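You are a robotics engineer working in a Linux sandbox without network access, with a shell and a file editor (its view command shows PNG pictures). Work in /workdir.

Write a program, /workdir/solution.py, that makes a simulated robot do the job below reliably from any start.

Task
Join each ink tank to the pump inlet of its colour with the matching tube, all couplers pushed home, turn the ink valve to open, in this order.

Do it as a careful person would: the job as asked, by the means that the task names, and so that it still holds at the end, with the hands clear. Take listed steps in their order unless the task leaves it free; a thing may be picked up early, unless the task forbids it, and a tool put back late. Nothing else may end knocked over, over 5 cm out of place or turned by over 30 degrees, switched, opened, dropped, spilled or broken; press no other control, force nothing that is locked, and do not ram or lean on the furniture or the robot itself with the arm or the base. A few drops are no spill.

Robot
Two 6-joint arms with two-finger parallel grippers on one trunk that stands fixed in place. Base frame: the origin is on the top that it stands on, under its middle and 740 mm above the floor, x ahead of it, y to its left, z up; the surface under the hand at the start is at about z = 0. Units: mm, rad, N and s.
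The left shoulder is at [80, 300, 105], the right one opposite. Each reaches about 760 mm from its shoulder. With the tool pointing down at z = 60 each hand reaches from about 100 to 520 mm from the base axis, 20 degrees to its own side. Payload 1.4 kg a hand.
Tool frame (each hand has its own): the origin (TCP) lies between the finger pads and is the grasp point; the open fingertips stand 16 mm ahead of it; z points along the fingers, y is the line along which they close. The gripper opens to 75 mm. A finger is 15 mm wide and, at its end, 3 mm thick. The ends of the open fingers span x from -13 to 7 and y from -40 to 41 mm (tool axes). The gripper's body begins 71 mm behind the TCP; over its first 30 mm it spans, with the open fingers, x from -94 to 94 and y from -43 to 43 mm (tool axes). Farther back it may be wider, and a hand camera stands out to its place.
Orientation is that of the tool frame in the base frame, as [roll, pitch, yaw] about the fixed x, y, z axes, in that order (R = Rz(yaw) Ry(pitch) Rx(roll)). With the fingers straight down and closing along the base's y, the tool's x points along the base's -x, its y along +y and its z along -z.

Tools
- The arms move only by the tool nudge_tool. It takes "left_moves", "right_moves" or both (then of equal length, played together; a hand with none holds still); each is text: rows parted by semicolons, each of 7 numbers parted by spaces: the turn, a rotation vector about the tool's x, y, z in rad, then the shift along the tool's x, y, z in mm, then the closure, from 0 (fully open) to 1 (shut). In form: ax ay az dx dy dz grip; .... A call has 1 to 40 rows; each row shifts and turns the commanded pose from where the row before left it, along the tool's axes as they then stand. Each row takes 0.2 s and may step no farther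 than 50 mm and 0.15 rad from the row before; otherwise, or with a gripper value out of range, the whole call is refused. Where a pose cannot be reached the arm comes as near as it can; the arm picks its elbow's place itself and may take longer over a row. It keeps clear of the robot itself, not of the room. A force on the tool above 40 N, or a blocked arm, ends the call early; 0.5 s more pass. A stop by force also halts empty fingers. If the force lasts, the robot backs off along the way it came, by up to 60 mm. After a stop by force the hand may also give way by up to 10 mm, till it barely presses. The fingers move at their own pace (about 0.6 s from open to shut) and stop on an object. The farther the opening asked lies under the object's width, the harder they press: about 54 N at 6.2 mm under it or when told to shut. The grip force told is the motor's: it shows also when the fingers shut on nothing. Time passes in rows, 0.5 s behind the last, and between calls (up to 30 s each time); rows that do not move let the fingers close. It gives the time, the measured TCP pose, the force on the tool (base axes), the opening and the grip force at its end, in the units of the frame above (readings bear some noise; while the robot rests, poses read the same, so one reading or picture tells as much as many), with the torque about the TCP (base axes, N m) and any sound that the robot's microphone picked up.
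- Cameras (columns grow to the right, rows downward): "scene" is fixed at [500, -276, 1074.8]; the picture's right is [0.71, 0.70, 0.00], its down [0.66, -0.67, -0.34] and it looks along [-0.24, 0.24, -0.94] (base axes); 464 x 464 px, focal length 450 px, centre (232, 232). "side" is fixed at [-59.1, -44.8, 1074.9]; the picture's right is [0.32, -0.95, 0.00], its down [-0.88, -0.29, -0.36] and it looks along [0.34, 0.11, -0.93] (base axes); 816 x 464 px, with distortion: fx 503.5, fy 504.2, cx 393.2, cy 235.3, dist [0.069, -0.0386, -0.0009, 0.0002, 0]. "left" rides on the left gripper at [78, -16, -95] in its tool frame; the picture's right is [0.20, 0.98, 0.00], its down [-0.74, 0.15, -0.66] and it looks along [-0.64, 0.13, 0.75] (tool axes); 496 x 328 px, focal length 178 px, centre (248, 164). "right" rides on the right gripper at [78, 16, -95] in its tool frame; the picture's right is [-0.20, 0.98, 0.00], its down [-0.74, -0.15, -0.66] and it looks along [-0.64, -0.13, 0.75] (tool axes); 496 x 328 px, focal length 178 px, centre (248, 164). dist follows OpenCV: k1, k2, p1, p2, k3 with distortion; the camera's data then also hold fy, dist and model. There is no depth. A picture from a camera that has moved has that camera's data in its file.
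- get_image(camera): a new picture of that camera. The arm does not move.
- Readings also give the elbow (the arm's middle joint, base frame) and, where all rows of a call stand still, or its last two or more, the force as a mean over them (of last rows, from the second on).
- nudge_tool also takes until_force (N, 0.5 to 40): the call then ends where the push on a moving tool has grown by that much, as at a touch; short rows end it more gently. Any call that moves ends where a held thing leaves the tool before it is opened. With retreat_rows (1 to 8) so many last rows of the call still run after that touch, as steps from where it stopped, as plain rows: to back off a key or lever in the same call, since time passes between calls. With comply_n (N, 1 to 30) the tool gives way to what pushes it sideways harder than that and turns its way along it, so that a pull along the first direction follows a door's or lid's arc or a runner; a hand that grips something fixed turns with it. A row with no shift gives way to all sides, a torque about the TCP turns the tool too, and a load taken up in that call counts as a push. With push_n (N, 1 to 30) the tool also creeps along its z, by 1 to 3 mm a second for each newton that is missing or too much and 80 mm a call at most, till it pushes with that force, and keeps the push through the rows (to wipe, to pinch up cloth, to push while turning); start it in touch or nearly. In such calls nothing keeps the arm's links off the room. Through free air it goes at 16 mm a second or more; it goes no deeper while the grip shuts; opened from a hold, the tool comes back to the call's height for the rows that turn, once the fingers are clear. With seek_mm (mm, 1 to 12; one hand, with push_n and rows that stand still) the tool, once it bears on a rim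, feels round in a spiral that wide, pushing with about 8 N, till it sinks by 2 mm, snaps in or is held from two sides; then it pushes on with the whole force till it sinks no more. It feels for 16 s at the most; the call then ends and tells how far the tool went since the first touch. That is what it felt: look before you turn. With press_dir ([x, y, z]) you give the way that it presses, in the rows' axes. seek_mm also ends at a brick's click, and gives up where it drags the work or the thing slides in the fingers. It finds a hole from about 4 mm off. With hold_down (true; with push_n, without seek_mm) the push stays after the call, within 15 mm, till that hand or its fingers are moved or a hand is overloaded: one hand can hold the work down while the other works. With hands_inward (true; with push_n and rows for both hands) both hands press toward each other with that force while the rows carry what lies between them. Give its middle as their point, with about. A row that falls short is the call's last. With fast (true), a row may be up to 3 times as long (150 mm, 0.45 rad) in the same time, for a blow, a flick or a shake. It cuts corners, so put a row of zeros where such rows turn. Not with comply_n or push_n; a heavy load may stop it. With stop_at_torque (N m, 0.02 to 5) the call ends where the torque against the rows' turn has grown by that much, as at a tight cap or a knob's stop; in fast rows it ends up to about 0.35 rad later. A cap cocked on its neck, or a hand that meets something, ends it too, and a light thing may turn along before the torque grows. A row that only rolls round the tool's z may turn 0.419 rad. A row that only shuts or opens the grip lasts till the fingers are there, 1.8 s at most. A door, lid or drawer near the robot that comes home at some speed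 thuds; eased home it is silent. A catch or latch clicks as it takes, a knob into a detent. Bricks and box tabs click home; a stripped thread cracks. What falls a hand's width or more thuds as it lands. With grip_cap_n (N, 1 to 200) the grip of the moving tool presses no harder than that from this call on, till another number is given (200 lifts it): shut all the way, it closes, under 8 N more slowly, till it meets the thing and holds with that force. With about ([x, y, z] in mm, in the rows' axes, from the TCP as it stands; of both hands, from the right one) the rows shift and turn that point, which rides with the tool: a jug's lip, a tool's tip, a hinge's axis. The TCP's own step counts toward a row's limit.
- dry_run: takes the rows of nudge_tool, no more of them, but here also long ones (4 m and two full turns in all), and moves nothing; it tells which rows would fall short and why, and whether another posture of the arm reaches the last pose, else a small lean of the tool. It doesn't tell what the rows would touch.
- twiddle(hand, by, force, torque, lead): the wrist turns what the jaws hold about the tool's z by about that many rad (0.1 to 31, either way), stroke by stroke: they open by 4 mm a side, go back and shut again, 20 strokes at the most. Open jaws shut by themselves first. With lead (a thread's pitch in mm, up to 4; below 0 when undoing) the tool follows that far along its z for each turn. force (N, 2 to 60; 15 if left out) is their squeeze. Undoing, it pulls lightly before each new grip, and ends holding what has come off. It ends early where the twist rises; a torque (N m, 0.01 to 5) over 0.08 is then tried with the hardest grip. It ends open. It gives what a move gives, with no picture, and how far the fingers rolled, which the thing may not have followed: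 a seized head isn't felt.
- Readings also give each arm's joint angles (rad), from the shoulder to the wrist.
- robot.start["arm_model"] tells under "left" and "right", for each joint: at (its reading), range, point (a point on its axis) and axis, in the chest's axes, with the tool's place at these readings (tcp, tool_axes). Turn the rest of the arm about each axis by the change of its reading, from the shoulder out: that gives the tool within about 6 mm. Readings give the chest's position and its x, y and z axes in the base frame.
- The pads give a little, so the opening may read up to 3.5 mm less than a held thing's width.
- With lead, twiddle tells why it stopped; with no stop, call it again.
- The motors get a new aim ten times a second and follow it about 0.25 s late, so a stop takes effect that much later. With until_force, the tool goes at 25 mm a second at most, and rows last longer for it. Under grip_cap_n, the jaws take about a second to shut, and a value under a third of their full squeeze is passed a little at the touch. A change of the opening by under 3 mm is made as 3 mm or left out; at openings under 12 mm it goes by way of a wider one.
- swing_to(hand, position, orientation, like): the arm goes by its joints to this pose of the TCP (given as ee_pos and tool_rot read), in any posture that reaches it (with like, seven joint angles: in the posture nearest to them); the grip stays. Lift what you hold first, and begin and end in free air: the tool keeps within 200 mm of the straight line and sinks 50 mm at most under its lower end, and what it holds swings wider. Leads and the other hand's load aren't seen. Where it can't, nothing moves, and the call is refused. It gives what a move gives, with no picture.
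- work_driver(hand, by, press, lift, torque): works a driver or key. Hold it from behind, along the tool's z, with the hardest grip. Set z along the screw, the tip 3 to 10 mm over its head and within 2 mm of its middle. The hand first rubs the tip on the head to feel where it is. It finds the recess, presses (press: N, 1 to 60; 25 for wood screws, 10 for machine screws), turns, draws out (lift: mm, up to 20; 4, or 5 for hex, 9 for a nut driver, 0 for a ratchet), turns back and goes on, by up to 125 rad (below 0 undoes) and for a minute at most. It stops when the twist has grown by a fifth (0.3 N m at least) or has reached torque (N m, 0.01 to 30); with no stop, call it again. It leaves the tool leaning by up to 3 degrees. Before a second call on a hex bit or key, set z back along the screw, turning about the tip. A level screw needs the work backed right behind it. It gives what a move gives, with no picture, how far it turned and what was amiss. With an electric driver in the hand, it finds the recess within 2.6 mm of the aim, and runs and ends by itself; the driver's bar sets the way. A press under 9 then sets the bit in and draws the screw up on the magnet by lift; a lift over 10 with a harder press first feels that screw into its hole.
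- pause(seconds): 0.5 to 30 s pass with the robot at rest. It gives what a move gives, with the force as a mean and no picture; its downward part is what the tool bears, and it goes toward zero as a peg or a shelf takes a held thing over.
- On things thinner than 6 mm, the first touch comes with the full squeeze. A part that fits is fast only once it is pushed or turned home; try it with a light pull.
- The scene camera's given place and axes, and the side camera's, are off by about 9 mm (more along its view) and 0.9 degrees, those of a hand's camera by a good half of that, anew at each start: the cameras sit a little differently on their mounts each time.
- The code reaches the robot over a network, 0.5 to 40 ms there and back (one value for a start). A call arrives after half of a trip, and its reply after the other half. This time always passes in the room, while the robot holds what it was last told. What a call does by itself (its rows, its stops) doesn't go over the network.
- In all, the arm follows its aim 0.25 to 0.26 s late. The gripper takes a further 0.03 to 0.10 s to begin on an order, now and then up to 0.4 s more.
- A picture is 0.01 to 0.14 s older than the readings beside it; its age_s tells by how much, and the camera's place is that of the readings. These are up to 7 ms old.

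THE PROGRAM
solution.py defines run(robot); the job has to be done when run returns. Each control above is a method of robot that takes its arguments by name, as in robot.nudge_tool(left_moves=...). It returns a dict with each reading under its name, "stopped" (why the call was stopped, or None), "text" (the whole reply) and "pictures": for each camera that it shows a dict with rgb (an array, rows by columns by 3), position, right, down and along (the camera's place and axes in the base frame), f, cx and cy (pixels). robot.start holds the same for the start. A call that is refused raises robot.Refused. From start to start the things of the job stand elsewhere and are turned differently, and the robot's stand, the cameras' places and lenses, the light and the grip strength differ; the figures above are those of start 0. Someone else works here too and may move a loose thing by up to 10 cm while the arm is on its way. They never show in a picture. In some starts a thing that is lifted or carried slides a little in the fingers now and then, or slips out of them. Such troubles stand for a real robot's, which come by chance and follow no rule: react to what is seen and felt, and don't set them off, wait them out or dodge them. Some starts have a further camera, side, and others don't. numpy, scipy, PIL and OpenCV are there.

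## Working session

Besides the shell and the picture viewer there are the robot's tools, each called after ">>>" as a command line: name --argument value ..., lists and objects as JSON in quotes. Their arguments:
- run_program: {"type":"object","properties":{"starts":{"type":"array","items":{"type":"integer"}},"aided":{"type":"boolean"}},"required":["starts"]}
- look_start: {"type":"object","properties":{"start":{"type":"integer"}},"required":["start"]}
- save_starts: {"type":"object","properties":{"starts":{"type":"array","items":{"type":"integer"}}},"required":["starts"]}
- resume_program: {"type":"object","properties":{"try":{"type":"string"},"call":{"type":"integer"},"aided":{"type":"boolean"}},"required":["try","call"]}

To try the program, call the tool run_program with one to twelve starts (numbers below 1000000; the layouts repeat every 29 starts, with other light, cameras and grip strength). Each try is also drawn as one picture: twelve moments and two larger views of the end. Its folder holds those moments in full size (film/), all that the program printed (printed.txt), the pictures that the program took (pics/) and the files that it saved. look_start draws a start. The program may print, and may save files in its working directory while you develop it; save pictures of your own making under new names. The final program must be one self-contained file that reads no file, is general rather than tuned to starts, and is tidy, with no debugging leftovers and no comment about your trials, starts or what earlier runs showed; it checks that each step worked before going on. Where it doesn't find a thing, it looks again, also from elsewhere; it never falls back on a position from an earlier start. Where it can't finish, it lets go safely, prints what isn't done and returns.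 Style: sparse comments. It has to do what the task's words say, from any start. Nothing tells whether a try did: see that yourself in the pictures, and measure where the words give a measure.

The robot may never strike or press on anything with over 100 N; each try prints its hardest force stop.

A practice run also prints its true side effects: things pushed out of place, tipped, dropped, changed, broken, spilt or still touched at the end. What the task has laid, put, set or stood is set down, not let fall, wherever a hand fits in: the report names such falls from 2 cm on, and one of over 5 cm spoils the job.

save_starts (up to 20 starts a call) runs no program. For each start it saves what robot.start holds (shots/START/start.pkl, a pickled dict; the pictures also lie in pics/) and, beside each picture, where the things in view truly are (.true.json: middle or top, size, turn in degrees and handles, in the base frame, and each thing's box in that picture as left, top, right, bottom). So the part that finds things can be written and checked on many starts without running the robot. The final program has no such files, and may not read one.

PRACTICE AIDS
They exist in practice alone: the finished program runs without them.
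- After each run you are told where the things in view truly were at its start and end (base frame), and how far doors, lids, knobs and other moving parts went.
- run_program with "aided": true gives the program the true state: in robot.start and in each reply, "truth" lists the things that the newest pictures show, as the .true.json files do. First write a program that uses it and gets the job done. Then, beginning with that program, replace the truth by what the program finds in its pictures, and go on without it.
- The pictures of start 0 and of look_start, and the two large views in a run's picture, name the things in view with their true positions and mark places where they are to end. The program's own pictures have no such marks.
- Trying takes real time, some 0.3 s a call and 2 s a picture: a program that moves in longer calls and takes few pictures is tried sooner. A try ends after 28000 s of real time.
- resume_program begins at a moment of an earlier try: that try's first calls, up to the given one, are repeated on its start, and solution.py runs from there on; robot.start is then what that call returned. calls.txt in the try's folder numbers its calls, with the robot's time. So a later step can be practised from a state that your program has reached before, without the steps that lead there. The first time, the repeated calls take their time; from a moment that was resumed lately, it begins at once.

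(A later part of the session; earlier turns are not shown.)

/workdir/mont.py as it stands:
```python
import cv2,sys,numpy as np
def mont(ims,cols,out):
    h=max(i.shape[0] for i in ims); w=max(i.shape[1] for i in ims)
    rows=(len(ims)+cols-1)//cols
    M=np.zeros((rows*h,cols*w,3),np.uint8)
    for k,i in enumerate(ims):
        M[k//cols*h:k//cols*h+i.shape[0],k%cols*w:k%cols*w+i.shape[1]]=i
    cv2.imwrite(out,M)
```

```bash
cd /workdir; cat src/d_arm.py
```

```text
class Arm:
    """One arm: learns how its readings and its soft joints err, and moves in the panel frame."""

    def __init__(self, robot, name, panel):
        self.robot, self.name, self.side, self.panel = robot, name, SIDES[name], panel
        start = robot.start
        chest = pose(np.array(start["chest axes"]).T, start["chest position"])
        self.chain = Chain(start["arm_model"][name], chest)
        self.snapped = False
        self.read(start)
        self.mount = inv(self.chain.forward(self.q)) @ camera_pose(start["pictures"][name])
        self.command, self.grip, self.parked = self.q.copy(), 0.0, True
        self.forget()

    def read(self, reply):
        self.opening = reply[self.name + "_opening"]
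        self.squeeze = reply[self.name + "_finger_force"]  #dbg
        self.reply = reply  #dbg
        self.snapped |= "snap" in reply["text"]
        turn = Rotation.from_euler("xyz", reply[self.name + "_tool_rot"]).as_matrix()
        joints = np.array(reply[self.name + "_joint angles"])[self.chain.used]
        refined = self.chain.inverse(pose(turn, reply[self.name + "_ee_pos"]), joints)
        self.q = joints if refined is None else refined

    @staticmethod
    def panel_pose(model):
        return pose(rot(Z * model[8]), (PANEL_GUESS_X + model[6], model[7], 0))

    def predicted(self, q, model):
        return inv(self.panel_pose(model)) @ self.chain.forward(q + model[:6]) @ nudged(np.eye(4), model[9:])

    @property
    def tool(self):
        return nudged(self.predicted(self.q, self.model), self.local)

    @property
    def foot(self):
        return carry(inv(self.panel_pose(self.model)), self.chain.points[0] * [1, 1, 0])

    def elbow_room(self, q):
        """How far the hand is from its own arm's foot, column and upper arm, and from the robot's mast."""
        tool, _, (foot, shoulder, elbow, *_) = self.chain.links(q)
        limbs = np.r_[np.linspace(foot * [1, 1, 0], shoulder, 6), np.linspace(shoulder, elbow, 14)]
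        gaps = cdist(carry(tool, HAND_BALLS[:, :3] * [1, self.side, 1]), limbs).min(1) - HAND_BALLS[:, 3]
        hand = carry(tool, HAND)
        return min(gaps.min(), (abs(hand - limbs[0]) - FOOT_PLATE).max(1).min(), np.hypot(*hand.T[:2]).min() - MAST_R)

    def solve(self, target, q, margin):
        """The joint readings near q at which the tool would be at the target, or None."""
        seat = nudged(np.eye(4), self.model[9:])
        q = self.chain.inverse(self.panel_pose(self.model) @ nudged(target, -self.local) @ inv(seat),
                               q + self.model[:6], -0.6)
        if q is None:
            return None
        q = q - self.model[:6]
        return q if np.all((q > self.chain.low + margin) & (q < self.chain.high - margin)) else None

    def reaches(self, *targets):
        q = self.chain.zero
        for target in targets:
            q = self.solve(target, q, 0.06)
            if q is None or q[2] < LEAST_ELBOW or self.elbow_room(q) < 12:
                return False
        return True

    def leant(self, position):
        """The tool pose at this place with the least lean that is in reach, or None."""
        for lean in np.arange(0, 0.9, 0.1):
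            tool = tool_pose(position, 0, lean)
            if self.reaches(tool) and self.panel.clearance(tool) > 8:
                return tool
        return None

    def rows(self, commands):
        last, rows = self.chain.forward(self.command), []
        for command in commands:
            target = self.chain.forward(command)
            change = difference(target, last)
            count = int(max(np.linalg.norm(change[:3]) / 48, np.linalg.norm(change[3:]) / 0.145)) + 1
            for part in between(last, target, count):
                step, last = inv(last) @ part, part
                rows.append(" ".join(f"{v:.5f}" for v in (*rotvec(step[:3, :3]), *step[:3, 3], self.grip)))
        return rows

    def play(self, commands, free=True, **options):
        """Runs through these joint commands; free tells that nothing bears on the hand at the end."""
        rows, self.parked = self.rows(commands), False
        for first in range(0, len(rows), 40):
            reply = self.robot.nudge_tool(**{self.name + "_moves": ";".join(rows[first:first + 40])}, **options)
            self.read(reply)
            if reply["stopped"] or "out of reach" in reply["text"]:
                self.command = self.q.copy()
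                note('   STOP', reply['stopped'] or reply['text'][-300:], 'snap' in reply['text'], self.tool[:3, 3])  #dbg
                raise Stopped(f"the {self.name} arm was stopped: {reply['stopped'] or 'out of reach'}")
        self.command = commands[-1]
        if free:
            self.command = self.q + np.clip(self.command - self.q, -2.2 * DEAD_BAND, 2.2 * DEAD_BAND)

    def with_room(self, target, q):
        """Joint readings near q for the target, or for a place farther out if the hand would meet the robot there."""
        away = unit(unit((target[:3, 3] - self.foot) * [1, 1, 0]) + X)
        for distance in range(0, 100, 8):
            q = self.solve(shifted(target, distance * away), q, -0.4)
            if q is None or self.elbow_room(q) > 6:
                break
        return q

    def commands(self, targets, pace):
        """Joint commands along straight lines through the targets, ahead of them by the joints' friction."""
        last, poses, path = self.tool, [], [self.q]
        for target in targets:
            change = difference(target, last)
            count = int(max(np.linalg.norm(change[:3]), np.linalg.norm(change[3:]) * 300) / pace) + 1
            poses, last = poses + between(last, target, count), target
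        for part in poses:
            solved = self.with_room(part, path[-1])
            if solved is not None:
                path += list(np.linspace(path[-1], solved, int(abs(solved - path[-1]).max() / 0.3) + 2)[1:])
        if solved is None:
            raise Trouble(f"the {self.name} arm cannot reach that pose")
        lead, rest, commands = self.command - self.q, self.q, []
        for q in path[1:]:
            moving = abs(q - rest) > 0.002
            lead = np.where(moving, np.sign(q - rest) * DEAD_BAND, np.clip(lead, -DEAD_BAND, DEAD_BAND))
            commands.append(np.clip(q + lead, self.chain.low + 0.01, self.chain.high - 0.01))
            rest = np.where(moving, q, rest)
        return commands

    def move(self, *targets, opening=None, pace=35, free=True):
        commands = self.commands(targets, pace)
        if opening is not None:
            self.grip = 1 - opening / FULL_OPENING
        self.play(commands, free)

    def settle(self, target, miss=np.zeros(3)):
        """Eases to a pose near things, allowing for the expected miss, and corrects what is left of it."""
        for _ in range(2):
            self.move(shifted(target, -miss), pace=8, free=False)
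            left = (self.tool - target)[:3, 3]
            note('  at', dg(difference(self.tool, target)), self.reply[self.name + '_wrist_force'])  #dbg
            if np.linalg.norm(left) < 1.8:
                return
            miss = miss + np.clip(0.7 * left, -2.5, 2.5)

    def sweep(self, start, end):
        """Poses from one to another that swing round the arm's foot, as its joints do."""
        def polar(tool):
            x, y, z = tool[:3, 3] - self.foot
            bearing = np.arctan2(y, x)
            return np.array([bearing, wrapped(yaw_of(tool) - bearing), lean_of(tool), np.hypot(x, y), z])

        count, poses = int(abs(polar(end) - polar(start))[:2].max() / 0.5) + 2, []
        for bearing, turn, lean, radius, z in np.linspace(polar(start), polar(end), count)[1:-1]:
            x, y, _ = self.foot + radius * heading(bearing)
            poses.append(tool_pose((min(x, TRAVEL_X), y, z), bearing + turn, lean))
        return [start, *poses, end]

    def route(self, target):
        """Poses that lead up, across and on to the target, clear of the panel and the tubes."""
        def aloft(t, x):
            return pose(t[:3, :3], (min(t[0, 3], x), t[1, 3], max(t[2, 3], TRAVEL_Z)))

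        across = self.sweep(aloft(self.tool, TRAVEL_X), aloft(target, TRAVEL_X))
        return [aloft(self.tool, np.inf), *across, aloft(target, np.inf), target]

    def travel(self, target, opening=None):
        self.move(*self.route(target), opening=opening, pace=44)

    def clears_itself(self, *targets):
        try:
            rows = self.rows(self.commands(targets, 150))
        except Trouble:
            return False
        return "short" not in self.robot.dry_run(**{self.name + "_moves": ";".join(rows[:40])})["text"]

    def park(self):
        if not self.parked:
            self.travel(inv(self.panel_pose(self.model)) @ tool_pose((260, self.side * 430, 150), 0, 0.2))
            self.parked = True

    def set_opening(self, opening, squeeze=FULL_SQUEEZE):
        self.grip = 1 - opening / FULL_OPENING
        self.play([self.command], free=False, grip_cap_n=squeeze)

    def press(self, point, turn, force, shift=0):
        """Pushes with a point of the tool frame, at its present place plus a shift, with the tool so turned."""
        q = self.solve(pose(turn, carry(self.tool, point) + shift - turn @ point), self.q, -0.1)
        if q is None:
            raise Trouble(f"the {self.name} arm cannot push there")
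        wrench = np.r_[force, np.cross(self.chain.forward(q)[:3, :3] @ point, force)]
        loaded = q + self.chain.jacobian(q).T @ wrench / STIFFNESS
        self.play(list(np.linspace(self.command, loaded, 4)[1:]), free=False)

    def picture(self):
        reply = self.robot.get_image(camera=self.name)
        self.snapped |= "snap" in reply["text"]
        view = View(reply["pictures"][self.name], self.tool @ self.mount, self.mount, self.opening)
        keep(self, view)  #dbg
        return view

    def learn(self, q, camera, information):
        """Refits joint offsets, the panel's place and the hand's seat to the sightings of the face."""
        spread = np.linalg.inv(information + np.diag(1 / (10 * MODEL_SPREAD) ** 2)) + np.diag(MODEL_SPREAD ** 2)
        self.sightings.append((q, camera, np.linalg.inv(np.linalg.cholesky(spread))))
        kept = self.sightings[:8] + self.sightings[8:][-12:]

        def cost(model):
            misses = [weight @ difference(self.predicted(q, model) @ self.mount, seen) for q, seen, weight in kept]
            return np.r_[softened(np.ravel(misses), 2.5), model / MODEL_PRIOR]

        if len(kept) == 1:
            self.model[6:8] += (self.predicted(q, self.model) @ self.mount - camera)[:2, 3]
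        self.model = least_squares(cost, self.model, x_scale=MODEL_PRIOR, max_nfev=8 if len(kept) < 8 else 3).x

    def register(self, view, q):
        """Corrects the view's camera pose from the face. Returns how many of the face's edges fit."""
        reaches = (6, 4, 2.5, 2) if len(self.sightings) >= 6 else (10, 6, 4, 2.5, 2)
        found = track_face(view, self.panel, MODEL_SPREAD * 7, reaches)
        view.tracked = bool(found)  #dbg
        if not found:
            return 0
        camera, information, edges = found
        self.learn(q, camera, information)
        expected = self.predicted(q, self.model) @ self.mount
        gain = np.linalg.solve(information + np.diag(1 / MODEL_SPREAD ** 2), information)
        view.camera = nudged(expected, gain @ difference(camera, expected))
        self.local = difference(view.tool, self.predicted(q, self.model))
        return edges

    def look(self):
        view = self.picture()
        self.register(view, self.q)
        return view

    def loaded_tool(self, force):
        """Where the tool is while a push bends the arm."""
        view = self.picture()
        view.camera = shifted(view.camera, -force * BENDING)
        found = track_face(view, self.panel, MODEL_SPREAD * 2, (4, 2.5, 2))
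        view.tracked = bool(found)  #dbg
        if found:
            view.camera = found[0]
        return view.tool

    def forget(self):
        self.model, self.local, self.sightings = np.zeros(15), np.zeros(6), []

    def register_all(self, shots, first, camera):
        """Learns the model afresh, from a guess at one view's camera pose. Returns each view's fitting edges."""
        self.forget()
        first.camera = camera
        edges = {first: self.register(first, shots[first])}
        for view in [*shots] * 2 if edges[first] else ():
            if not edges.get(view):
                view.camera = nudged(self.predicted(shots[view], self.model), self.local) @ self.mount
                edges[view] = self.register(view, shots[view])
        note('  guess', self.model[6:8], list(map(int, edges.values())))  #dbg
        return edges

    def calibrate(self, back, aside):
        """Finds the panel from several places. Returns the views that show its face."""
        self.forget()
        shots = {}
        for x, y, z, yaw, lean in FIRST_LOOKS:
            self.move(tool_pose((x - back, self.side * (y + aside), z), self.side * yaw, lean), opening=FULL_OPENING)
            shots = {self.picture(): self.q, **shots}
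        mount = find_mount([*shots], self.mount)
        self.mount = self.mount if mount is None else mount
        for view, q in shots.items():
            view.mount, view.camera = self.mount, self.predicted(q, self.model) @ self.mount
            view.hand = view.hand_mask()
        # The sockets repeat, so a single view can mislead: keep the guess that fits all views best.
        guesses = [(view, camera) for view in shots if (camera := find_face(view)) is not None]
        if not guesses:
            return []
        best = max(guesses, key=lambda guess: sum(self.register_all(shots, *guess).values()))
        return [view for view, edges in self.register_all(shots, *best).items() if edges]
```

```bash
cd /workdir; grep -n "STEP\|TROUBLE\|held \|closed" runs/030_start4/out.txt | cut -c1-210 | sed -n 1,200p | awk 'NR>20 && NR<100'
```

```text
173:[309]   closed 13.4 white [-3.1 -0.1 15.7] yaw -180 pit 25.8 q 6.61
176:[318]   closed 13.7 white [-4.7  1.6 14. ] yaw 180 pit 42.0 q 0.00
177:[321]   held white [-4.7  0.  14. ] yaw 180 pit 42.0 q 0.00 -> white [-7.1 -0.3 15.9] yaw 180 pit 39.4 q 0.81 13.4
187:[343] STEP plug right white [-88.1  53.8   7.8] yaw 51 pit -0.0 q 3.86 to -60.0 [0.6 0. ] white [ -75.  -180.     7.5] yaw -39 pit 0.0 q 0.00 None t 453.5
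193:[349]   closed 13.4 white [-2.9 -0.2 12.3] yaw 180 pit 36.2 q 5.39
194:[352]   held white [-2.9 -0.  12.3] yaw 180 pit 36.2 q 0.00 -> white [-3.  -0.2 12.1] yaw -180 pit 35.4 q 0.77 13.4
208:[387] STEP drag left magenta [-180.9  268.8    3. ] yaw -172 pit -0.0 q 0.00 to False [0.1 3.1] magenta [-220.   268.8    3. ] yaw -176 pit 0.0 q 0.00 None t 507.9
219:[421] STEP plug left cyan [-134.4  202.4    7.5] yaw -9 pit -0.1 q 2.29 to 300.0 [0.7 0. ] cyan [-143.6  138.7    7.5] yaw -62 pit 0.0 q 0.00 None t 538.5
225:[427]   closed 13.4 cyan [-5.6 -0.7 14.7] yaw -180 pit 42.3 q 3.83
226:[430]   held cyan [-5.6 -0.  14.7] yaw -180 pit 42.3 q 0.00 -> cyan [-6.4  0.3 15.7] yaw 180 pit 41.5 q 0.68 13.4
236:[452] STEP plug left cyan [-137.3  140.9    7.6] yaw -63 pit 0.2 q 3.05 to 60.0 [0.6 0. ] cyan [-75.  260.    7.5] yaw 41 pit 0.0 q 0.00 None t 590.5
242:[458]   closed 13.4 cyan [-2.9 -0.8 12.2] yaw -180 pit 35.7 q 4.66
243:[461]   held cyan [-2.9 -0.  12.2] yaw -180 pit 35.7 q 0.00 -> cyan [-4.3  0.4 14.2] yaw -180 pit 36.9 q 0.82 13.4
254:[496] STEP plug right magenta [-157.   268.3    7.9] yaw 0 pit -0.1 q 4.11 to 20.0 [0.6 0. ] magenta [-137.2  220.     7.5] yaw 59 pit 0.0 q 0.00 None t 644.1
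261:[503]   closed 13.4 magenta [-3.1  0.5 13.1] yaw 180 pit 35.9 q 5.98
262:[506]   held magenta [-3.1  0.  13.1] yaw 180 pit 35.9 q 0.00 -> magenta [-5.1 -0.  16.2] yaw 180 pit 36.4 q 0.95 13.4
272:[530] STEP plug right magenta [-170.   207.6    7.9] yaw 81 pit 0.2 q 2.71 to 180.0 [0.7 0. ] magenta [-75.   20.    7.5] yaw -40 pit 0.0 q 0.00 None t 676.7
278:[536]   closed 13.4 magenta [-3.8 -0.1 15.5] yaw -180 pit 42.4 q 4.43
279:[539]   held magenta [-3.8 -0.  15.5] yaw -180 pit 42.4 q 0.00 -> magenta [-4.9  1.5 16.7] yaw -180 pit 43.0 q 0.22 13.2
280:[541]   held magenta [-3.8 -0.  15.5] yaw -180 pit 42.4 q 0.00 -> magenta [-5.8  1.6 17.2] yaw -180 pit 40.3 q 0.22 13.2
281:[545] TROUBLE the magenta coupler does not sit well in the fingers
283:[556] STEP plug right magenta [-155.1  216.6    8.2] yaw 56 pit 1.3 q 4.16 to 180.0 [0.7 0. ] magenta [-75.   20.    7.5] yaw -40 pit 0.0 q 0.00 None t 721.0
289:[562]   closed 13.4 magenta [-4.3  0.3 13.9] yaw 180 pit 27.9 q 5.95
290:[565]   held magenta [-4.3  0.  13.9] yaw 180 pit 27.9 q 0.00 -> magenta [-5.  -0.2 15.5] yaw -180 pit 24.4 q 0.87 13.4
291:[569] TROUBLE the hand would touch a tank
293:[580] STEP plug right magenta [-152.3  214.6    8.5] yaw 51 pit 1.4 q 3.77 to 180.0 [0.5 0. ] magenta [-75.   20.    7.5] yaw -40 pit 0.0 q 0.00 REST magenta [-165.   210.     7.5] yaw 69 pit 0.0 q 0.00 t 7
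300:[587]   closed 13.7 magenta [-4.5  0.3 13. ] yaw 180 pit 24.6 q 5.62
302:[595]   closed 13.7 magenta [-4.9 -0.2 15. ] yaw 180 pit 42.0 q 0.00
303:[598]   held magenta [-4.9 -0.  15. ] yaw 180 pit 42.0 q 0.00 -> magenta [-5.7 -0.3 15.6] yaw 180 pit 39.5 q 0.61 13.7
314:[614]   held magenta [-5.7 -0.3 15.6] yaw 180 pit 39.5 q 0.61 -> magenta [-4.7 -0.2 16.3] yaw 180 pit 39.3 q 0.35 13.7
315:[616]   held magenta [-5.7 -0.3 15.6] yaw 180 pit 39.5 q 0.61 -> magenta [-5.2  0.5 17.4] yaw -180 pit 39.1 q 0.41 13.7
325:[631]   held magenta [-5.2  0.5 17.4] yaw -180 pit 39.1 q 0.41 -> magenta [-5.3  0.2 18.1] yaw -180 pit 39.1 q 0.35 13.7
326:[633]   held magenta [-5.2  0.5 17.4] yaw -180 pit 39.1 q 0.41 -> magenta [-5.1  0.1 18.7] yaw 180 pit 39.9 q 0.32 13.7
337:[651] TROUBLE the magenta coupler does not go in
339:[673] STEP shift left magenta [-152.1  215.     9.3] yaw 52 pit 1.3 q 3.55 to False [0.5 3.1] magenta [-165.   140.     7.5] yaw 73 pit 0.0 q 0.00 None t 893.1
346:[680]   closed 13.7 magenta [ 2.6  1.  10.8] yaw -0 pit -27.4 q 4.56
348:[707] STEP plug right magenta [-159.9  140.3   10.7] yaw 51 pit 19.4 q 3.50 to 180.0 [0.5 0. ] magenta [-75.   20.    7.5] yaw -40 pit 0.0 q 0.00 REST magenta [-165.   150.     7.5] yaw 69 pit 0.0 q 0.00 t 
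354:[713]   closed 13.7 magenta [-6.6  1.1 12.5] yaw -180 pit 6.4 q 5.39
357:[722]   closed 13.7 magenta [-1.8  1.4 14.6] yaw 180 pit 42.5 q 0.00
358:[725]   held magenta [-1.8  0.  14.6] yaw 180 pit 42.5 q 0.00 -> magenta [-1.2  0.  14.4] yaw -180 pit 41.9 q 0.51 13.7
384:[765]   held magenta [-1.2  0.  14.4] yaw -180 pit 41.9 q 0.51 -> magenta [-1.9 -0.  14.8] yaw 180 pit 40.5 q 0.55 13.7
394:[780]   held magenta [-1.9 -0.  14.8] yaw 180 pit 40.5 q 0.55 -> magenta [-1.7  0.4 13.9] yaw -180 pit 40.9 q 0.30 13.7
395:[782]   held magenta [-1.9 -0.  14.8] yaw 180 pit 40.5 q 0.55 -> magenta [-2.2  0.2 13.7] yaw -180 pit 40.6 q 0.35 13.7
405:[799] TROUBLE the magenta coupler does not go in
407:[821] STEP drag left magenta [-176.  117.    3.] yaw 75 pit 0.0 q 0.00 to False [0.1 3.1] magenta [-200.   77.    3.] yaw 77 pit 0.0 q 0.00 None t 1082.7
414:[854] STEP shift left magenta [-170.1  125.2   11.5] yaw -143 pit -20.4 q 5.64 to False [0.5 3.1] magenta [-145.    80.     7.5] yaw 79 pit 0.0 q 0.00 None t 1115.1
420:[860]   closed 13.4 magenta [ 3.3 -0.5 10. ] yaw -0 pit -3.5 q 7.04
422:[888] STEP plug right magenta [-130.6  101.2    7.4] yaw -3 pit -0.1 q 5.14 to 180.0 [0.5 0. ] magenta [-75.   20.    7.5] yaw -40 pit 0.0 q 0.00 REST magenta [-145.    90.     7.5] yaw 46 pit 0.0 q 0.00 t 
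428:[894]   closed 13.4 magenta [-4.9  1.9 14. ] yaw -180 pit 25.8 q 6.99
430:[902]   closed 13.4 magenta [-5.   2.3 14.5] yaw 179 pit 41.8 q 0.00
431:[905]   held magenta [-5.   0.  14.5] yaw 180 pit 41.8 q 0.00 -> magenta [-5.1  2.8 14.9] yaw -180 pit 41.6 q 0.33 13.2
432:[907]   held magenta [-5.   0.  14.5] yaw 180 pit 41.8 q 0.00 -> magenta [-5.2 -0.1 15.4] yaw 180 pit 41.4 q 0.30 13.4
441:[921]   held magenta [-5.1  2.8 14.9] yaw -180 pit 41.6 q 0.33 -> magenta [-5.2  1.2 15.4] yaw -180 pit 40.4 q 0.16 13.4
442:[923]   held magenta [-5.1  2.8 14.9] yaw -180 pit 41.6 q 0.33 -> magenta [-5.  -0.2 15.7] yaw 180 pit 40.0 q 0.30 13.4
443:[927] TROUBLE the magenta coupler does not sit well in the fingers
446:[950] STEP drag right magenta [-166.8   75.3    3. ] yaw 60 pit -0.0 q 0.00 to False [0.1 0. ] magenta [-220.    55.3    3. ] yaw 59 pit 0.0 q 0.00 None t 1248.5
453:[983] STEP plug right magenta [-176.5   94.5   11.4] yaw 14 pit 19.8 q 5.24 to 180.0 [0.5 0. ] magenta [-75.   20.    7.5] yaw -40 pit 0.0 q 0.00 REST magenta [-165.    90.     7.5] yaw 69 pit 0.0 q 0.00 t 
460:[990]   closed 13.4 magenta [-5.9  0.  11.7] yaw -180 pit 5.4 q 7.12
463:[999]   closed 13.4 magenta [-4.7  0.1 15.2] yaw -180 pit 41.9 q 0.00
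464:[1002]   held magenta [-4.7  0.  15.2] yaw -180 pit 41.9 q 0.00 -> magenta [-3.8  0.1 16.9] yaw 180 pit 47.0 q 0.31 13.2
465:[1004]   held magenta [-4.7  0.  15.2] yaw -180 pit 41.9 q 0.00 -> magenta [-5.2 -0.2 15.9] yaw 180 pit 42.1 q 0.32 13.2
466:[1008] TROUBLE the magenta coupler does not sit well in the fingers
468:[1031] STEP shift right magenta [-150.8   94.6   12.3] yaw 22 pit 22.3 q 5.53 to False [0.5 0. ] magenta [-165.   200.     7.5] yaw 67 pit 0.0 q 0.00 None t 1364.7
475:[1038]   closed 13.7 magenta [-10.6   1.7   9.4] yaw -180 pit 3.3 q 7.41
477:[1066] STEP plug right magenta [-155.8  191.8    8.7] yaw 30 pit 1.4 q 3.15 to 180.0 [0.5 0. ] magenta [-75.   20.    7.5] yaw -40 pit 0.0 q 0.00 REST magenta [-165.   210.     7.5] yaw 69 pit 0.0 q 0.00 t 
484:[1073]   closed 13.7 magenta [-5.7 -1.3 11.1] yaw -180 pit 3.9 q 4.95
486:[1081]   closed 13.7 magenta [-4.7  0.3 15.5] yaw 180 pit 42.1 q 0.00
487:[1084]   held magenta [-4.7  0.  15.5] yaw 180 pit 42.1 q 0.00 -> magenta [-5.  -0.3 14.9] yaw -180 pit 39.0 q 0.62 13.7
497:[1099]   held magenta [-5.  -0.3 14.9] yaw -180 pit 39.0 q 0.62 -> magenta [-4.7  0.4 15.3] yaw -180 pit 39.6 q 0.35 13.7
498:[1101]   held magenta [-5.  -0.3 14.9] yaw -180 pit 39.0 q 0.62 -> magenta [-4.1  0.4 14.6] yaw 180 pit 40.5 q 0.32 13.7
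510:[1118]   held magenta [-4.7  0.4 15.3] yaw -180 pit 39.6 q 0.35 -> magenta [-4.6  0.5 15.6] yaw -180 pit 38.8 q 0.43 13.7
511:[1120]   held magenta [-4.7  0.4 15.3] yaw -180 pit 39.6 q 0.35 -> magenta [-5.   0.2 16.5] yaw 180 pit 39.2 q 0.45 13.7
522:[1138] TROUBLE the magenta coupler does not go in
525:[1160] STEP drag left magenta [-179.7  176.2    3. ] yaw 74 pit 0.0 q 0.00 to False [0.1 3.1] magenta [-220.   136.2    3. ] yaw 76 pit 0.0 q 0.00 None t 1551.1
533:[1193] STEP plug right magenta [-191.3  166.5    8.3] yaw 35 pit 1.7 q 3.26 to 180.0 [0.5 0. ] magenta [-75.   20.    7.5] yaw -40 pit 0.0 q 0.00 REST magenta [-185.   180.     7.5] yaw 69 pit 0.0 q 0.00 t 
540:[1200]   closed 13.7 magenta [-5.6 -0.4 11.5] yaw -180 pit 4.7 q 5.15
542:[1208]   closed 13.7 magenta [-3.6 -0.8 14. ] yaw 180 pit 42.0 q 0.00
543:[1211]   held magenta [-3.6 -0.  14. ] yaw 180 pit 42.0 q 0.00 -> magenta [-2.9 -0.2 14.1] yaw -180 pit 40.7 q 0.54 13.7
553:[1226]   held magenta [-2.9 -0.2 14.1] yaw -180 pit 40.7 q 0.54 -> magenta [-3.5  0.5 15.5] yaw -180 pit 40.3 q 0.43 13.7
```

```bash
cd /workdir; grep -h "pinched\|dragged" runs/030_start8/out.txt runs/030_start7/out.txt runs/030_start10/out.txt runs/030_start2/out.txt | cut -c1-100 | awk '{printf "%s | ", $0} END {print ""}' | cut -c1-4000
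```

```text
[55]   pinched 17.0 0.1 | [87]   pinched 4.0 2.7 | [89]   dragged 4.0 2.3 | [274]   pinched 3.8 5.5 | [276]   dragged 3.8 5.2 | [402]   pinched 3.0 24.1 | [404]   dragged 3.0 24.2 | [533]   pinched 3.5 5.9 | [535]   dragged 3.8 4.3 | [733]   pinched 20.8 3.2 | [765]   pinched 23.8 2.8 | [797]   pinched 23.5 2.5 | [829]   pinched 21.5 3.5 | [861]   pinched 23.5 2.1 | [893]   pinched 23.8 2.3 | [55]   pinched 3.4 6.7 | [57]   dragged 3.4 6.5 | [333]   pinched 3.6 7.0 | [335]   dragged 3.6 6.7 | [519]   pinched 11.5 4.7 | [551]   pinched 11.0 3.8 | [583]   pinched 3.6 6.2 | [585]   dragged 3.6 5.9 | [55]   pinched 3.6 6.1 | [57]   dragged 3.6 5.6 | [89]   pinched 3.6 6.4 | [91]   dragged 3.6 6.5 | [203]   pinched 3.8 5.9 | [205]   dragged 3.8 5.6 | [237]   pinched 3.6 5.5 | [239]   dragged 3.6 5.9 | [581]   pinched 2.7 25.4 | [583]   dragged 2.7 25.5 | [682]   pinched 3.6 6.2 | [684]   dragged 3.6 6.5 | [809]   pinched 3.8 6.3 | [811]   dragged 3.8 6.1 | [882]   pinched 12.8 6.1 | [1141]   pinched 2.3 25.2 | [1143]   dragged 2.3 25.1 | [55]   pinched 3.1 7.5 | [57]   dragged 3.1 8.7 | [175]   pinched 3.8 6.4 | [177]   dragged 3.8 6.5 | [209]   pinched 2.8 30.8 | [211]   dragged 2.8 30.8 | [412]   pinched 3.1 20.4 | [414]   dragged 3.1 20.4 | [454]   pinched 3.5 6.4 | [456]   dragged 3.5 6.3 | [583]   pinched 3.8 8.4 | [585]   dragged 3.8 5.9 | [757]   pinched 3.8 6.4 | [759]   dragged 3.8 6.7 | [845]   pinched 3.5 6.9 | [847]   dragged 3.5 6.6 | 
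```

```bash
cd /workdir; sed -n 303,337p runs/030_start4/out.txt | cut -c1-190; sed -n 358,405p runs/030_start4/out.txt | cut -c1-190; cat show.py
```

```text
[598]   held magenta [-4.9 -0.  15. ] yaw 180 pit 42.0 q 0.00 -> magenta [-5.7 -0.3 15.6] yaw 180 pit 39.5 q 0.61 13.7
[602]    touch [0. 0.] [1.9 4.4] [ 1.8 -0.5 -0.7]
[603]     push 5 [ 4.4 -2.8 -0.1] [-4.8 -0.8 -0.7 -0.  -0.1  0.1] 
[604]     push 11 [ 6.1 -4.6  0.1] [-12.2  -0.6  -0.2   0.   -0.2   0. ] 
[605]     seen [ 3.3 -1.9 -0.5]
[606]     push 16 [ 6.8 -5.7 -1.1] [-14.9  -0.3   2.1   0.   -0.1   0.1] 
[607]     push 20 [ 7.7 -6.8 -1.6] [-16.4   1.5   4.1  -0.1  -0.1  -0. ] 
[608]     push 23 [ 8.4 -7.5 -3. ] [-20.6   1.1   5.4   0.   -0.2  -0. ] 
[609]     push 26 [ 19.1  -7.6 -15.1] [-16.    3.8   1.2  -0.1  -0.2  -0.1] 
[610]     push 12 [ 16.8  -5.3 -16. ] [-12.7  -0.3  -0.3  -0.   -0.3  -0. ] 
[611]     push 0 [ 13.4  -2.3 -15.8] [-0.9 -1.6 -0.3  0.  -0.   0. ] 
[614]   held magenta [-5.7 -0.3 15.6] yaw 180 pit 39.5 q 0.61 -> magenta [-4.7 -0.2 16.3] yaw 180 pit 39.3 q 0.35 13.7
[616]   held magenta [-5.7 -0.3 15.6] yaw 180 pit 39.5 q 0.61 -> magenta [-5.2  0.5 17.4] yaw -180 pit 39.1 q 0.41 13.7
[620]    touch [0. 0.] [0.9 0.8] [ 0.8 -1.3  1. ]
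[621]     push 5 [16.9 -5.2 10.6] [-1.7  1.7  0.9  0.  -0.  -0.1] 
[622]     push 11 [19.2 -7.4 10.4] [-12.   -1.5   2.2   0.   -0.1   0. ] 
[623]     seen [16.5 -4.8  9.9]
[624]     push 16 [19.8 -8.6  9.1] [-18.   -1.    3.6  -0.   -0.7  -0. ] 
[625]     push 20 [21.2 -9.8  8.9] [-22.    2.    5.5  -0.1  -1.2  -0.2] 
[626]     push 23 [ 21.5 -10.3   5.8] [-21.7   2.1   5.8  -0.1  -0.   -0. ] 
[627]     push 12 [19.6 -8.   6.1] [-14.6   0.1   0.3  -0.1  -0.5  -0. ] 
[628]     push 0 [15.8 -5.   5.2] [-3.  -0.1  1.  -0.  -0.2 -0. ] 
[631]   held magenta [-5.2  0.5 17.4] yaw -180 pit 39.1 q 0.41 -> magenta [-5.3  0.2 18.1] yaw -180 pit 39.1 q 0.35 13.7
[633]   held magenta [-5.2  0.5 17.4] yaw -180 pit 39.1 q 0.41 -> magenta [-5.1  0.1 18.7] yaw 180 pit 39.9 q 0.32 13.7
[637]    touch [0. 0.] [1.6 1.7] [ 2.6 -0.1  1. ]
[638]     push 5 [17.6 -2.1  8.6] [-3.3 -2.6 -0.6  0.  -0.   0.1] 
[639]     push 11 [20.2 -4.3  9. ] [-12.5  -1.3   1.    0.   -0.2   0. ] 
[640]     seen [17.2 -1.5  8.5]
[641]     push 16 [20.7 -6.9  8. ] [-21.7  -2.4   3.4   0.5  -2.    0.4] 
[642]     push 20 [21.7 -8.2  7.8] [-24.7  -1.5   5.1   0.4  -1.9   0.4] 
[643]     push 23 [22.5 -8.6  6.5] [-23.1   2.    4.2  -0.2  -0.7  -0.1] 
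[644]     push 26 [23.5 -8.8  3.2] [-24.    1.    5.8  -0.1  -0.2  -0. ] 
[645]     push 12 [20.2 -6.5  3.3] [-17.6  -1.   -1.5   0.2  -1.8  -0.2] 
[646]     push 0 [14.2 -3.4  2.4] [-2.6 -1.2 -0.4  0.1 -0.2  0. ] 
[651] TROUBLE the magenta coupler does not go in
[725]   held magenta [-1.8  0.  14.6] yaw 180 pit 42.5 q 0.00 -> magenta [-1.2  0.  14.4] yaw -180 pit 41.9 q 0.51 13.7
[729]    touch [0. 0.] [1.5 2.4] [ 2.4 -1.5 -0.5]
[730]     push 5 [ 3.5 -2.5  0.2] [-6.2 -1.3 -0.9 -0.  -0.1  0.1] 
[731]     push 11 [ 5.2 -3.9  0.1] [-11.4  -1.7   0.4  -0.   -0.1   0.1] 
[732]     seen [ 2.4 -1.4 -0.3]
[733]     push 0 [ 2.3 -1.8 -0.3] [ 0.3  1.7  1.  -0.1  0.1 -0.1] 
[736]    touch [0.5 0. ] [1.5 5.3] [2.4 1.3 2. ]
[737]     push 5 [3.6 0.1 2.1] [-5.8 -0.9 -0.3  0.1 -0.1  0.1] 
[738]     push 11 [ 5.4 -1.8  2.5] [-11.4  -1.   -0.9   0.   -0.2   0. ] 
[739]     seen [2.4 1.2 1.6]
[740]     push 0 [2.4 0.6 4.3] [-0.8 -1.8 -0.1 -0.   0.   0. ] 
[743]    touch [ 0.5 -0.5] [-0.1  3. ] [2.7 1.1 2.6]
[744]     push 5 [3.6 0.1 3.5] [-5.  -1.5 -1.4  0.1 -0.1  0. ] 
[745]     push 11 [ 5.3 -1.5  4.2] [-10.1   1.2   0.   -0.   -0.1  -0. ] 
[746]     seen [2.4 1.3 2.9]
[747]     push 0 [2.4 0.7 3.7] [-0.4  0.  -1.5 -0.  -0.   0. ] 
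[750]    touch [ 0.5 -0.5] [0.9 5.7] [2.5 2.3 0.7]
[751]     push 5 [3.7 1.3 0.3] [-5.6 -1.9 -0.3  0.  -0.1  0.1] 
[752]     push 11 [ 5.1 -0.3  0.8] [-11.3   0.9  -0.3  -0.   -0.1   0. ] 
[753]     seen [2.4 2.3 0.1]
[754]     push 0 [2.1 1.6 0.2] [-1.9  0.1 -0.4 -0.  -0.  -0. ] 
[757]    touch [ 0.  -0.5] [-1.6  0.3] [2.4 1.7 1.9]
[758]     push 5 [3.8 0.7 2.4] [-5.2 -2.   0.6  0.  -0.   0.1] 
[759]     push 11 [ 5.3 -1.   3.4] [-10.3   1.1   1.3  -0.   -0.   -0. ] 
[760]     seen [2.4 1.9 2.2]
[761]     push 0 [2.5 1.1 2.4] [-0.6  0.4 -0.3 -0.  -0.  -0. ] 
[765]   held magenta [-1.2  0.  14.4] yaw -180 pit 41.9 q 0.51 -> magenta [-1.9 -0.  14.8] yaw 180 pit 40.5 q 0.55 13.7
[769]    touch [0. 0.] [0.7 1.6] [ 1.3 -1.3 -0.5]
[770]     push 5 [ 4.2 -2.6  1.2] [-4.8 -1.   0.1  0.  -0.1  0. ] 
[771]     push 11 [ 5.9 -4.4  1.2] [-11.5  -1.5  -0.4   0.   -0.2   0.1] 
[772]     seen [ 3.2 -1.5  0.9]
[773]     push 16 [ 6.9 -5.8  0.2] [-16.1  -1.6   3.    0.   -0.2   0.1] 
[774]     push 20 [ 7.8 -7.1 -0.2] [-18.8   2.3   6.   -0.1  -0.1  -0.1] 
[775]     push 23 [14.1 -7.2 -9.2] [-16.2   3.5   1.2  -0.1  -0.2  -0.1] 
[776]     push 12 [12.3 -5.2 -9.6] [-13.7  -2.3   0.2   0.1  -0.2   0.1] 
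[777]     push 0 [  8.9  -4.  -10.4] [ 0.2 -0.3  0.1 -0.   0.  -0. ] 
[780]   held magenta [-1.9 -0.  14.8] yaw 180 pit 40.5 q 0.55 -> magenta [-1.7  0.4 13.9] yaw -180 pit 40.9 q 0.30 13.7
[782]   held magenta [-1.9 -0.  14.8] yaw 180 pit 40.5 q 0.55 -> magenta [-2.2  0.2 13.7] yaw -180 pit 40.6 q 0.35 13.7
[786]    touch [0. 0.] [1.5 3. ] [ 1.8 -1.6 -2.2]
[787]     push 5 [ 9.3 -5.   1.3] [-4.3 -1.5  0.3  0.  -0.1  0. ] 
[788]     push 11 [11.3 -6.7  1.5] [-10.7  -1.3  -0.1  -0.   -0.2   0. ] 
[789]     seen [ 8.9 -4.   1.4]
[790]     push 16 [12.8 -8.   0. ] [-14.2   0.2   2.7  -0.1  -0.2   0. ] 
[791]     push 20 [16.4 -8.9 -3. ] [-17.    2.3   3.2  -0.1  -0.3  -0.1] 
[792]     push 23 [17.9 -9.7 -4.1] [-21.8   1.4   8.3   0.   -0.   -0. ] 
[793]     push 12 [16.3 -7.  -3.5] [-12.5  -1.7   0.2   0.1  -0.2   0.1] 
[794]     push 0 [13.  -4.3 -4.3] [ 0.7  1.5 -0.2  0.   0.  -0. ] 
[799] TROUBLE the magenta coupler does not go in
import sys,pickle,glob,os
exec(''.join(open(f).read() for f in sorted(glob.glob('/workdir/src/*.py'))))
from mont import mont
np.set_printoptions(precision=1,suppress=True,linewidth=200)
def note(*a): pass
def mark(*a): pass
def keep(*a): pass
def cs(c): return f'{c.colour} {c.centre} yaw {np.degrees(c.yaw):.0f} pit {np.degrees(np.arcsin(c.axis[2])):.1f} q {c.quality:.2f}'
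def load(d):
    f=sorted(glob.glob(f'/workdir/runs/{d}/log.pkl'))[-1]; L=pickle.load(open(f,'rb'))
    P=sorted((p for p in glob.glob(os.path.dirname(f)+'/pics/*.png') if not os.path.basename(p).startswith('000')),key=lambda p:int(os.path.basename(p).split('_')[0]))
    for e,p in zip(L,P[len(P)-len(L):]): e['file']=p
    return L
def rgb(e): return e['rgb'] if 'rgb' in e else cv2.imread(e['file'])[...,::-1]
def mk(e): return View(dict(rgb=rgb(e),f=e['f'],cx=e['c'][0],cy=e['c'][1]),e['camera'],e['mount'],e['opening'])
def draw(e,crop=None,z=2,marks=True):
    v=mk(e); im=cv2.resize(rgb(e)[...,::-1],None,fx=z,fy=z,interpolation=cv2.INTER_CUBIC)
    def dot(uv,c):
        for p in uv:
            if abs(p).max()<2000: cv2.circle(im,tuple(int(round(x)) for x in (p+.5)*z-.5),1 if z>1 else 0,c,-1)
    if marks:
        dot(v.project(FACE_POINTS[::2]),(0,255,255))
        for m in e.get('marks',[]):
            k=Coupler(*m); dot(v.project(k.centre+k.outline(v,BODY,30)[0]),(0,255,0)); dot(v.project(k.at(np.array([NOSE_END,TAIL_END]))),(0,0,255))
    if crop: im=im[crop[1]*z:crop[3]*z,crop[0]*z:crop[2]*z].copy()
    cv2.putText(im,f"{e.get('n')} {e.get('tracked')}",(3,14),0,.5,(0,0,255),1)
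    return im
if __name__=='__main__':
    L=load(sys.argv[1]); idx=eval(sys.argv[2]); crop=eval(sys.argv[3]) if len(sys.argv)>3 else None; z=int(sys.argv[4]) if len(sys.argv)>4 else 1
    ims=[draw(e,crop,z,len(sys.argv)<6) for e in L if e['n'] in idx]
    mont(ims,max(1,min(len(ims),1500//ims[0].shape[1])),'/workdir/v/a.png')
```

```bash
cd /workdir; python3 show.py 030_start4 "[598,600,605,614,623,732]" None 1
```

```text
(no output)
```

View /workdir/v/a.png

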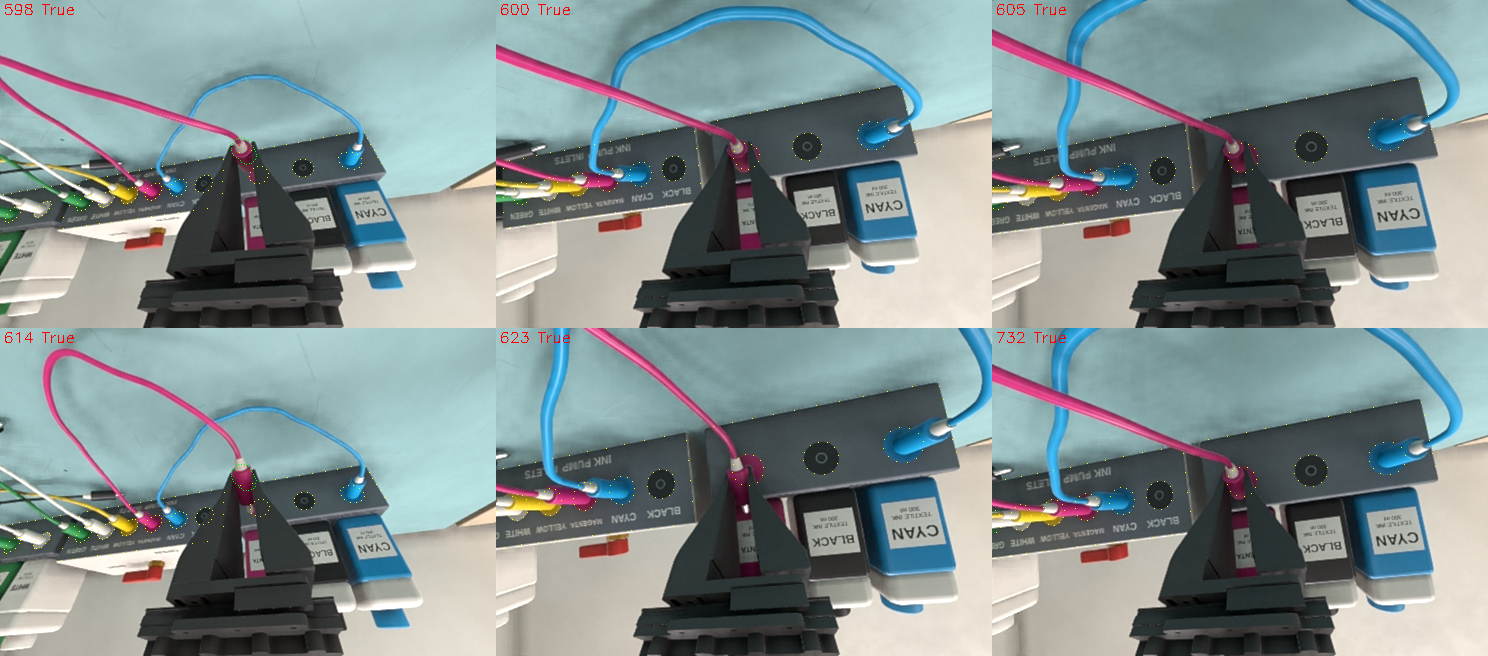

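```bash
cd /workdir; python3 show.py 030_start4 "[598,600,605,725,727,732,739,753]" "(205,110,298,215)" 4
```

```text
(no output)
```

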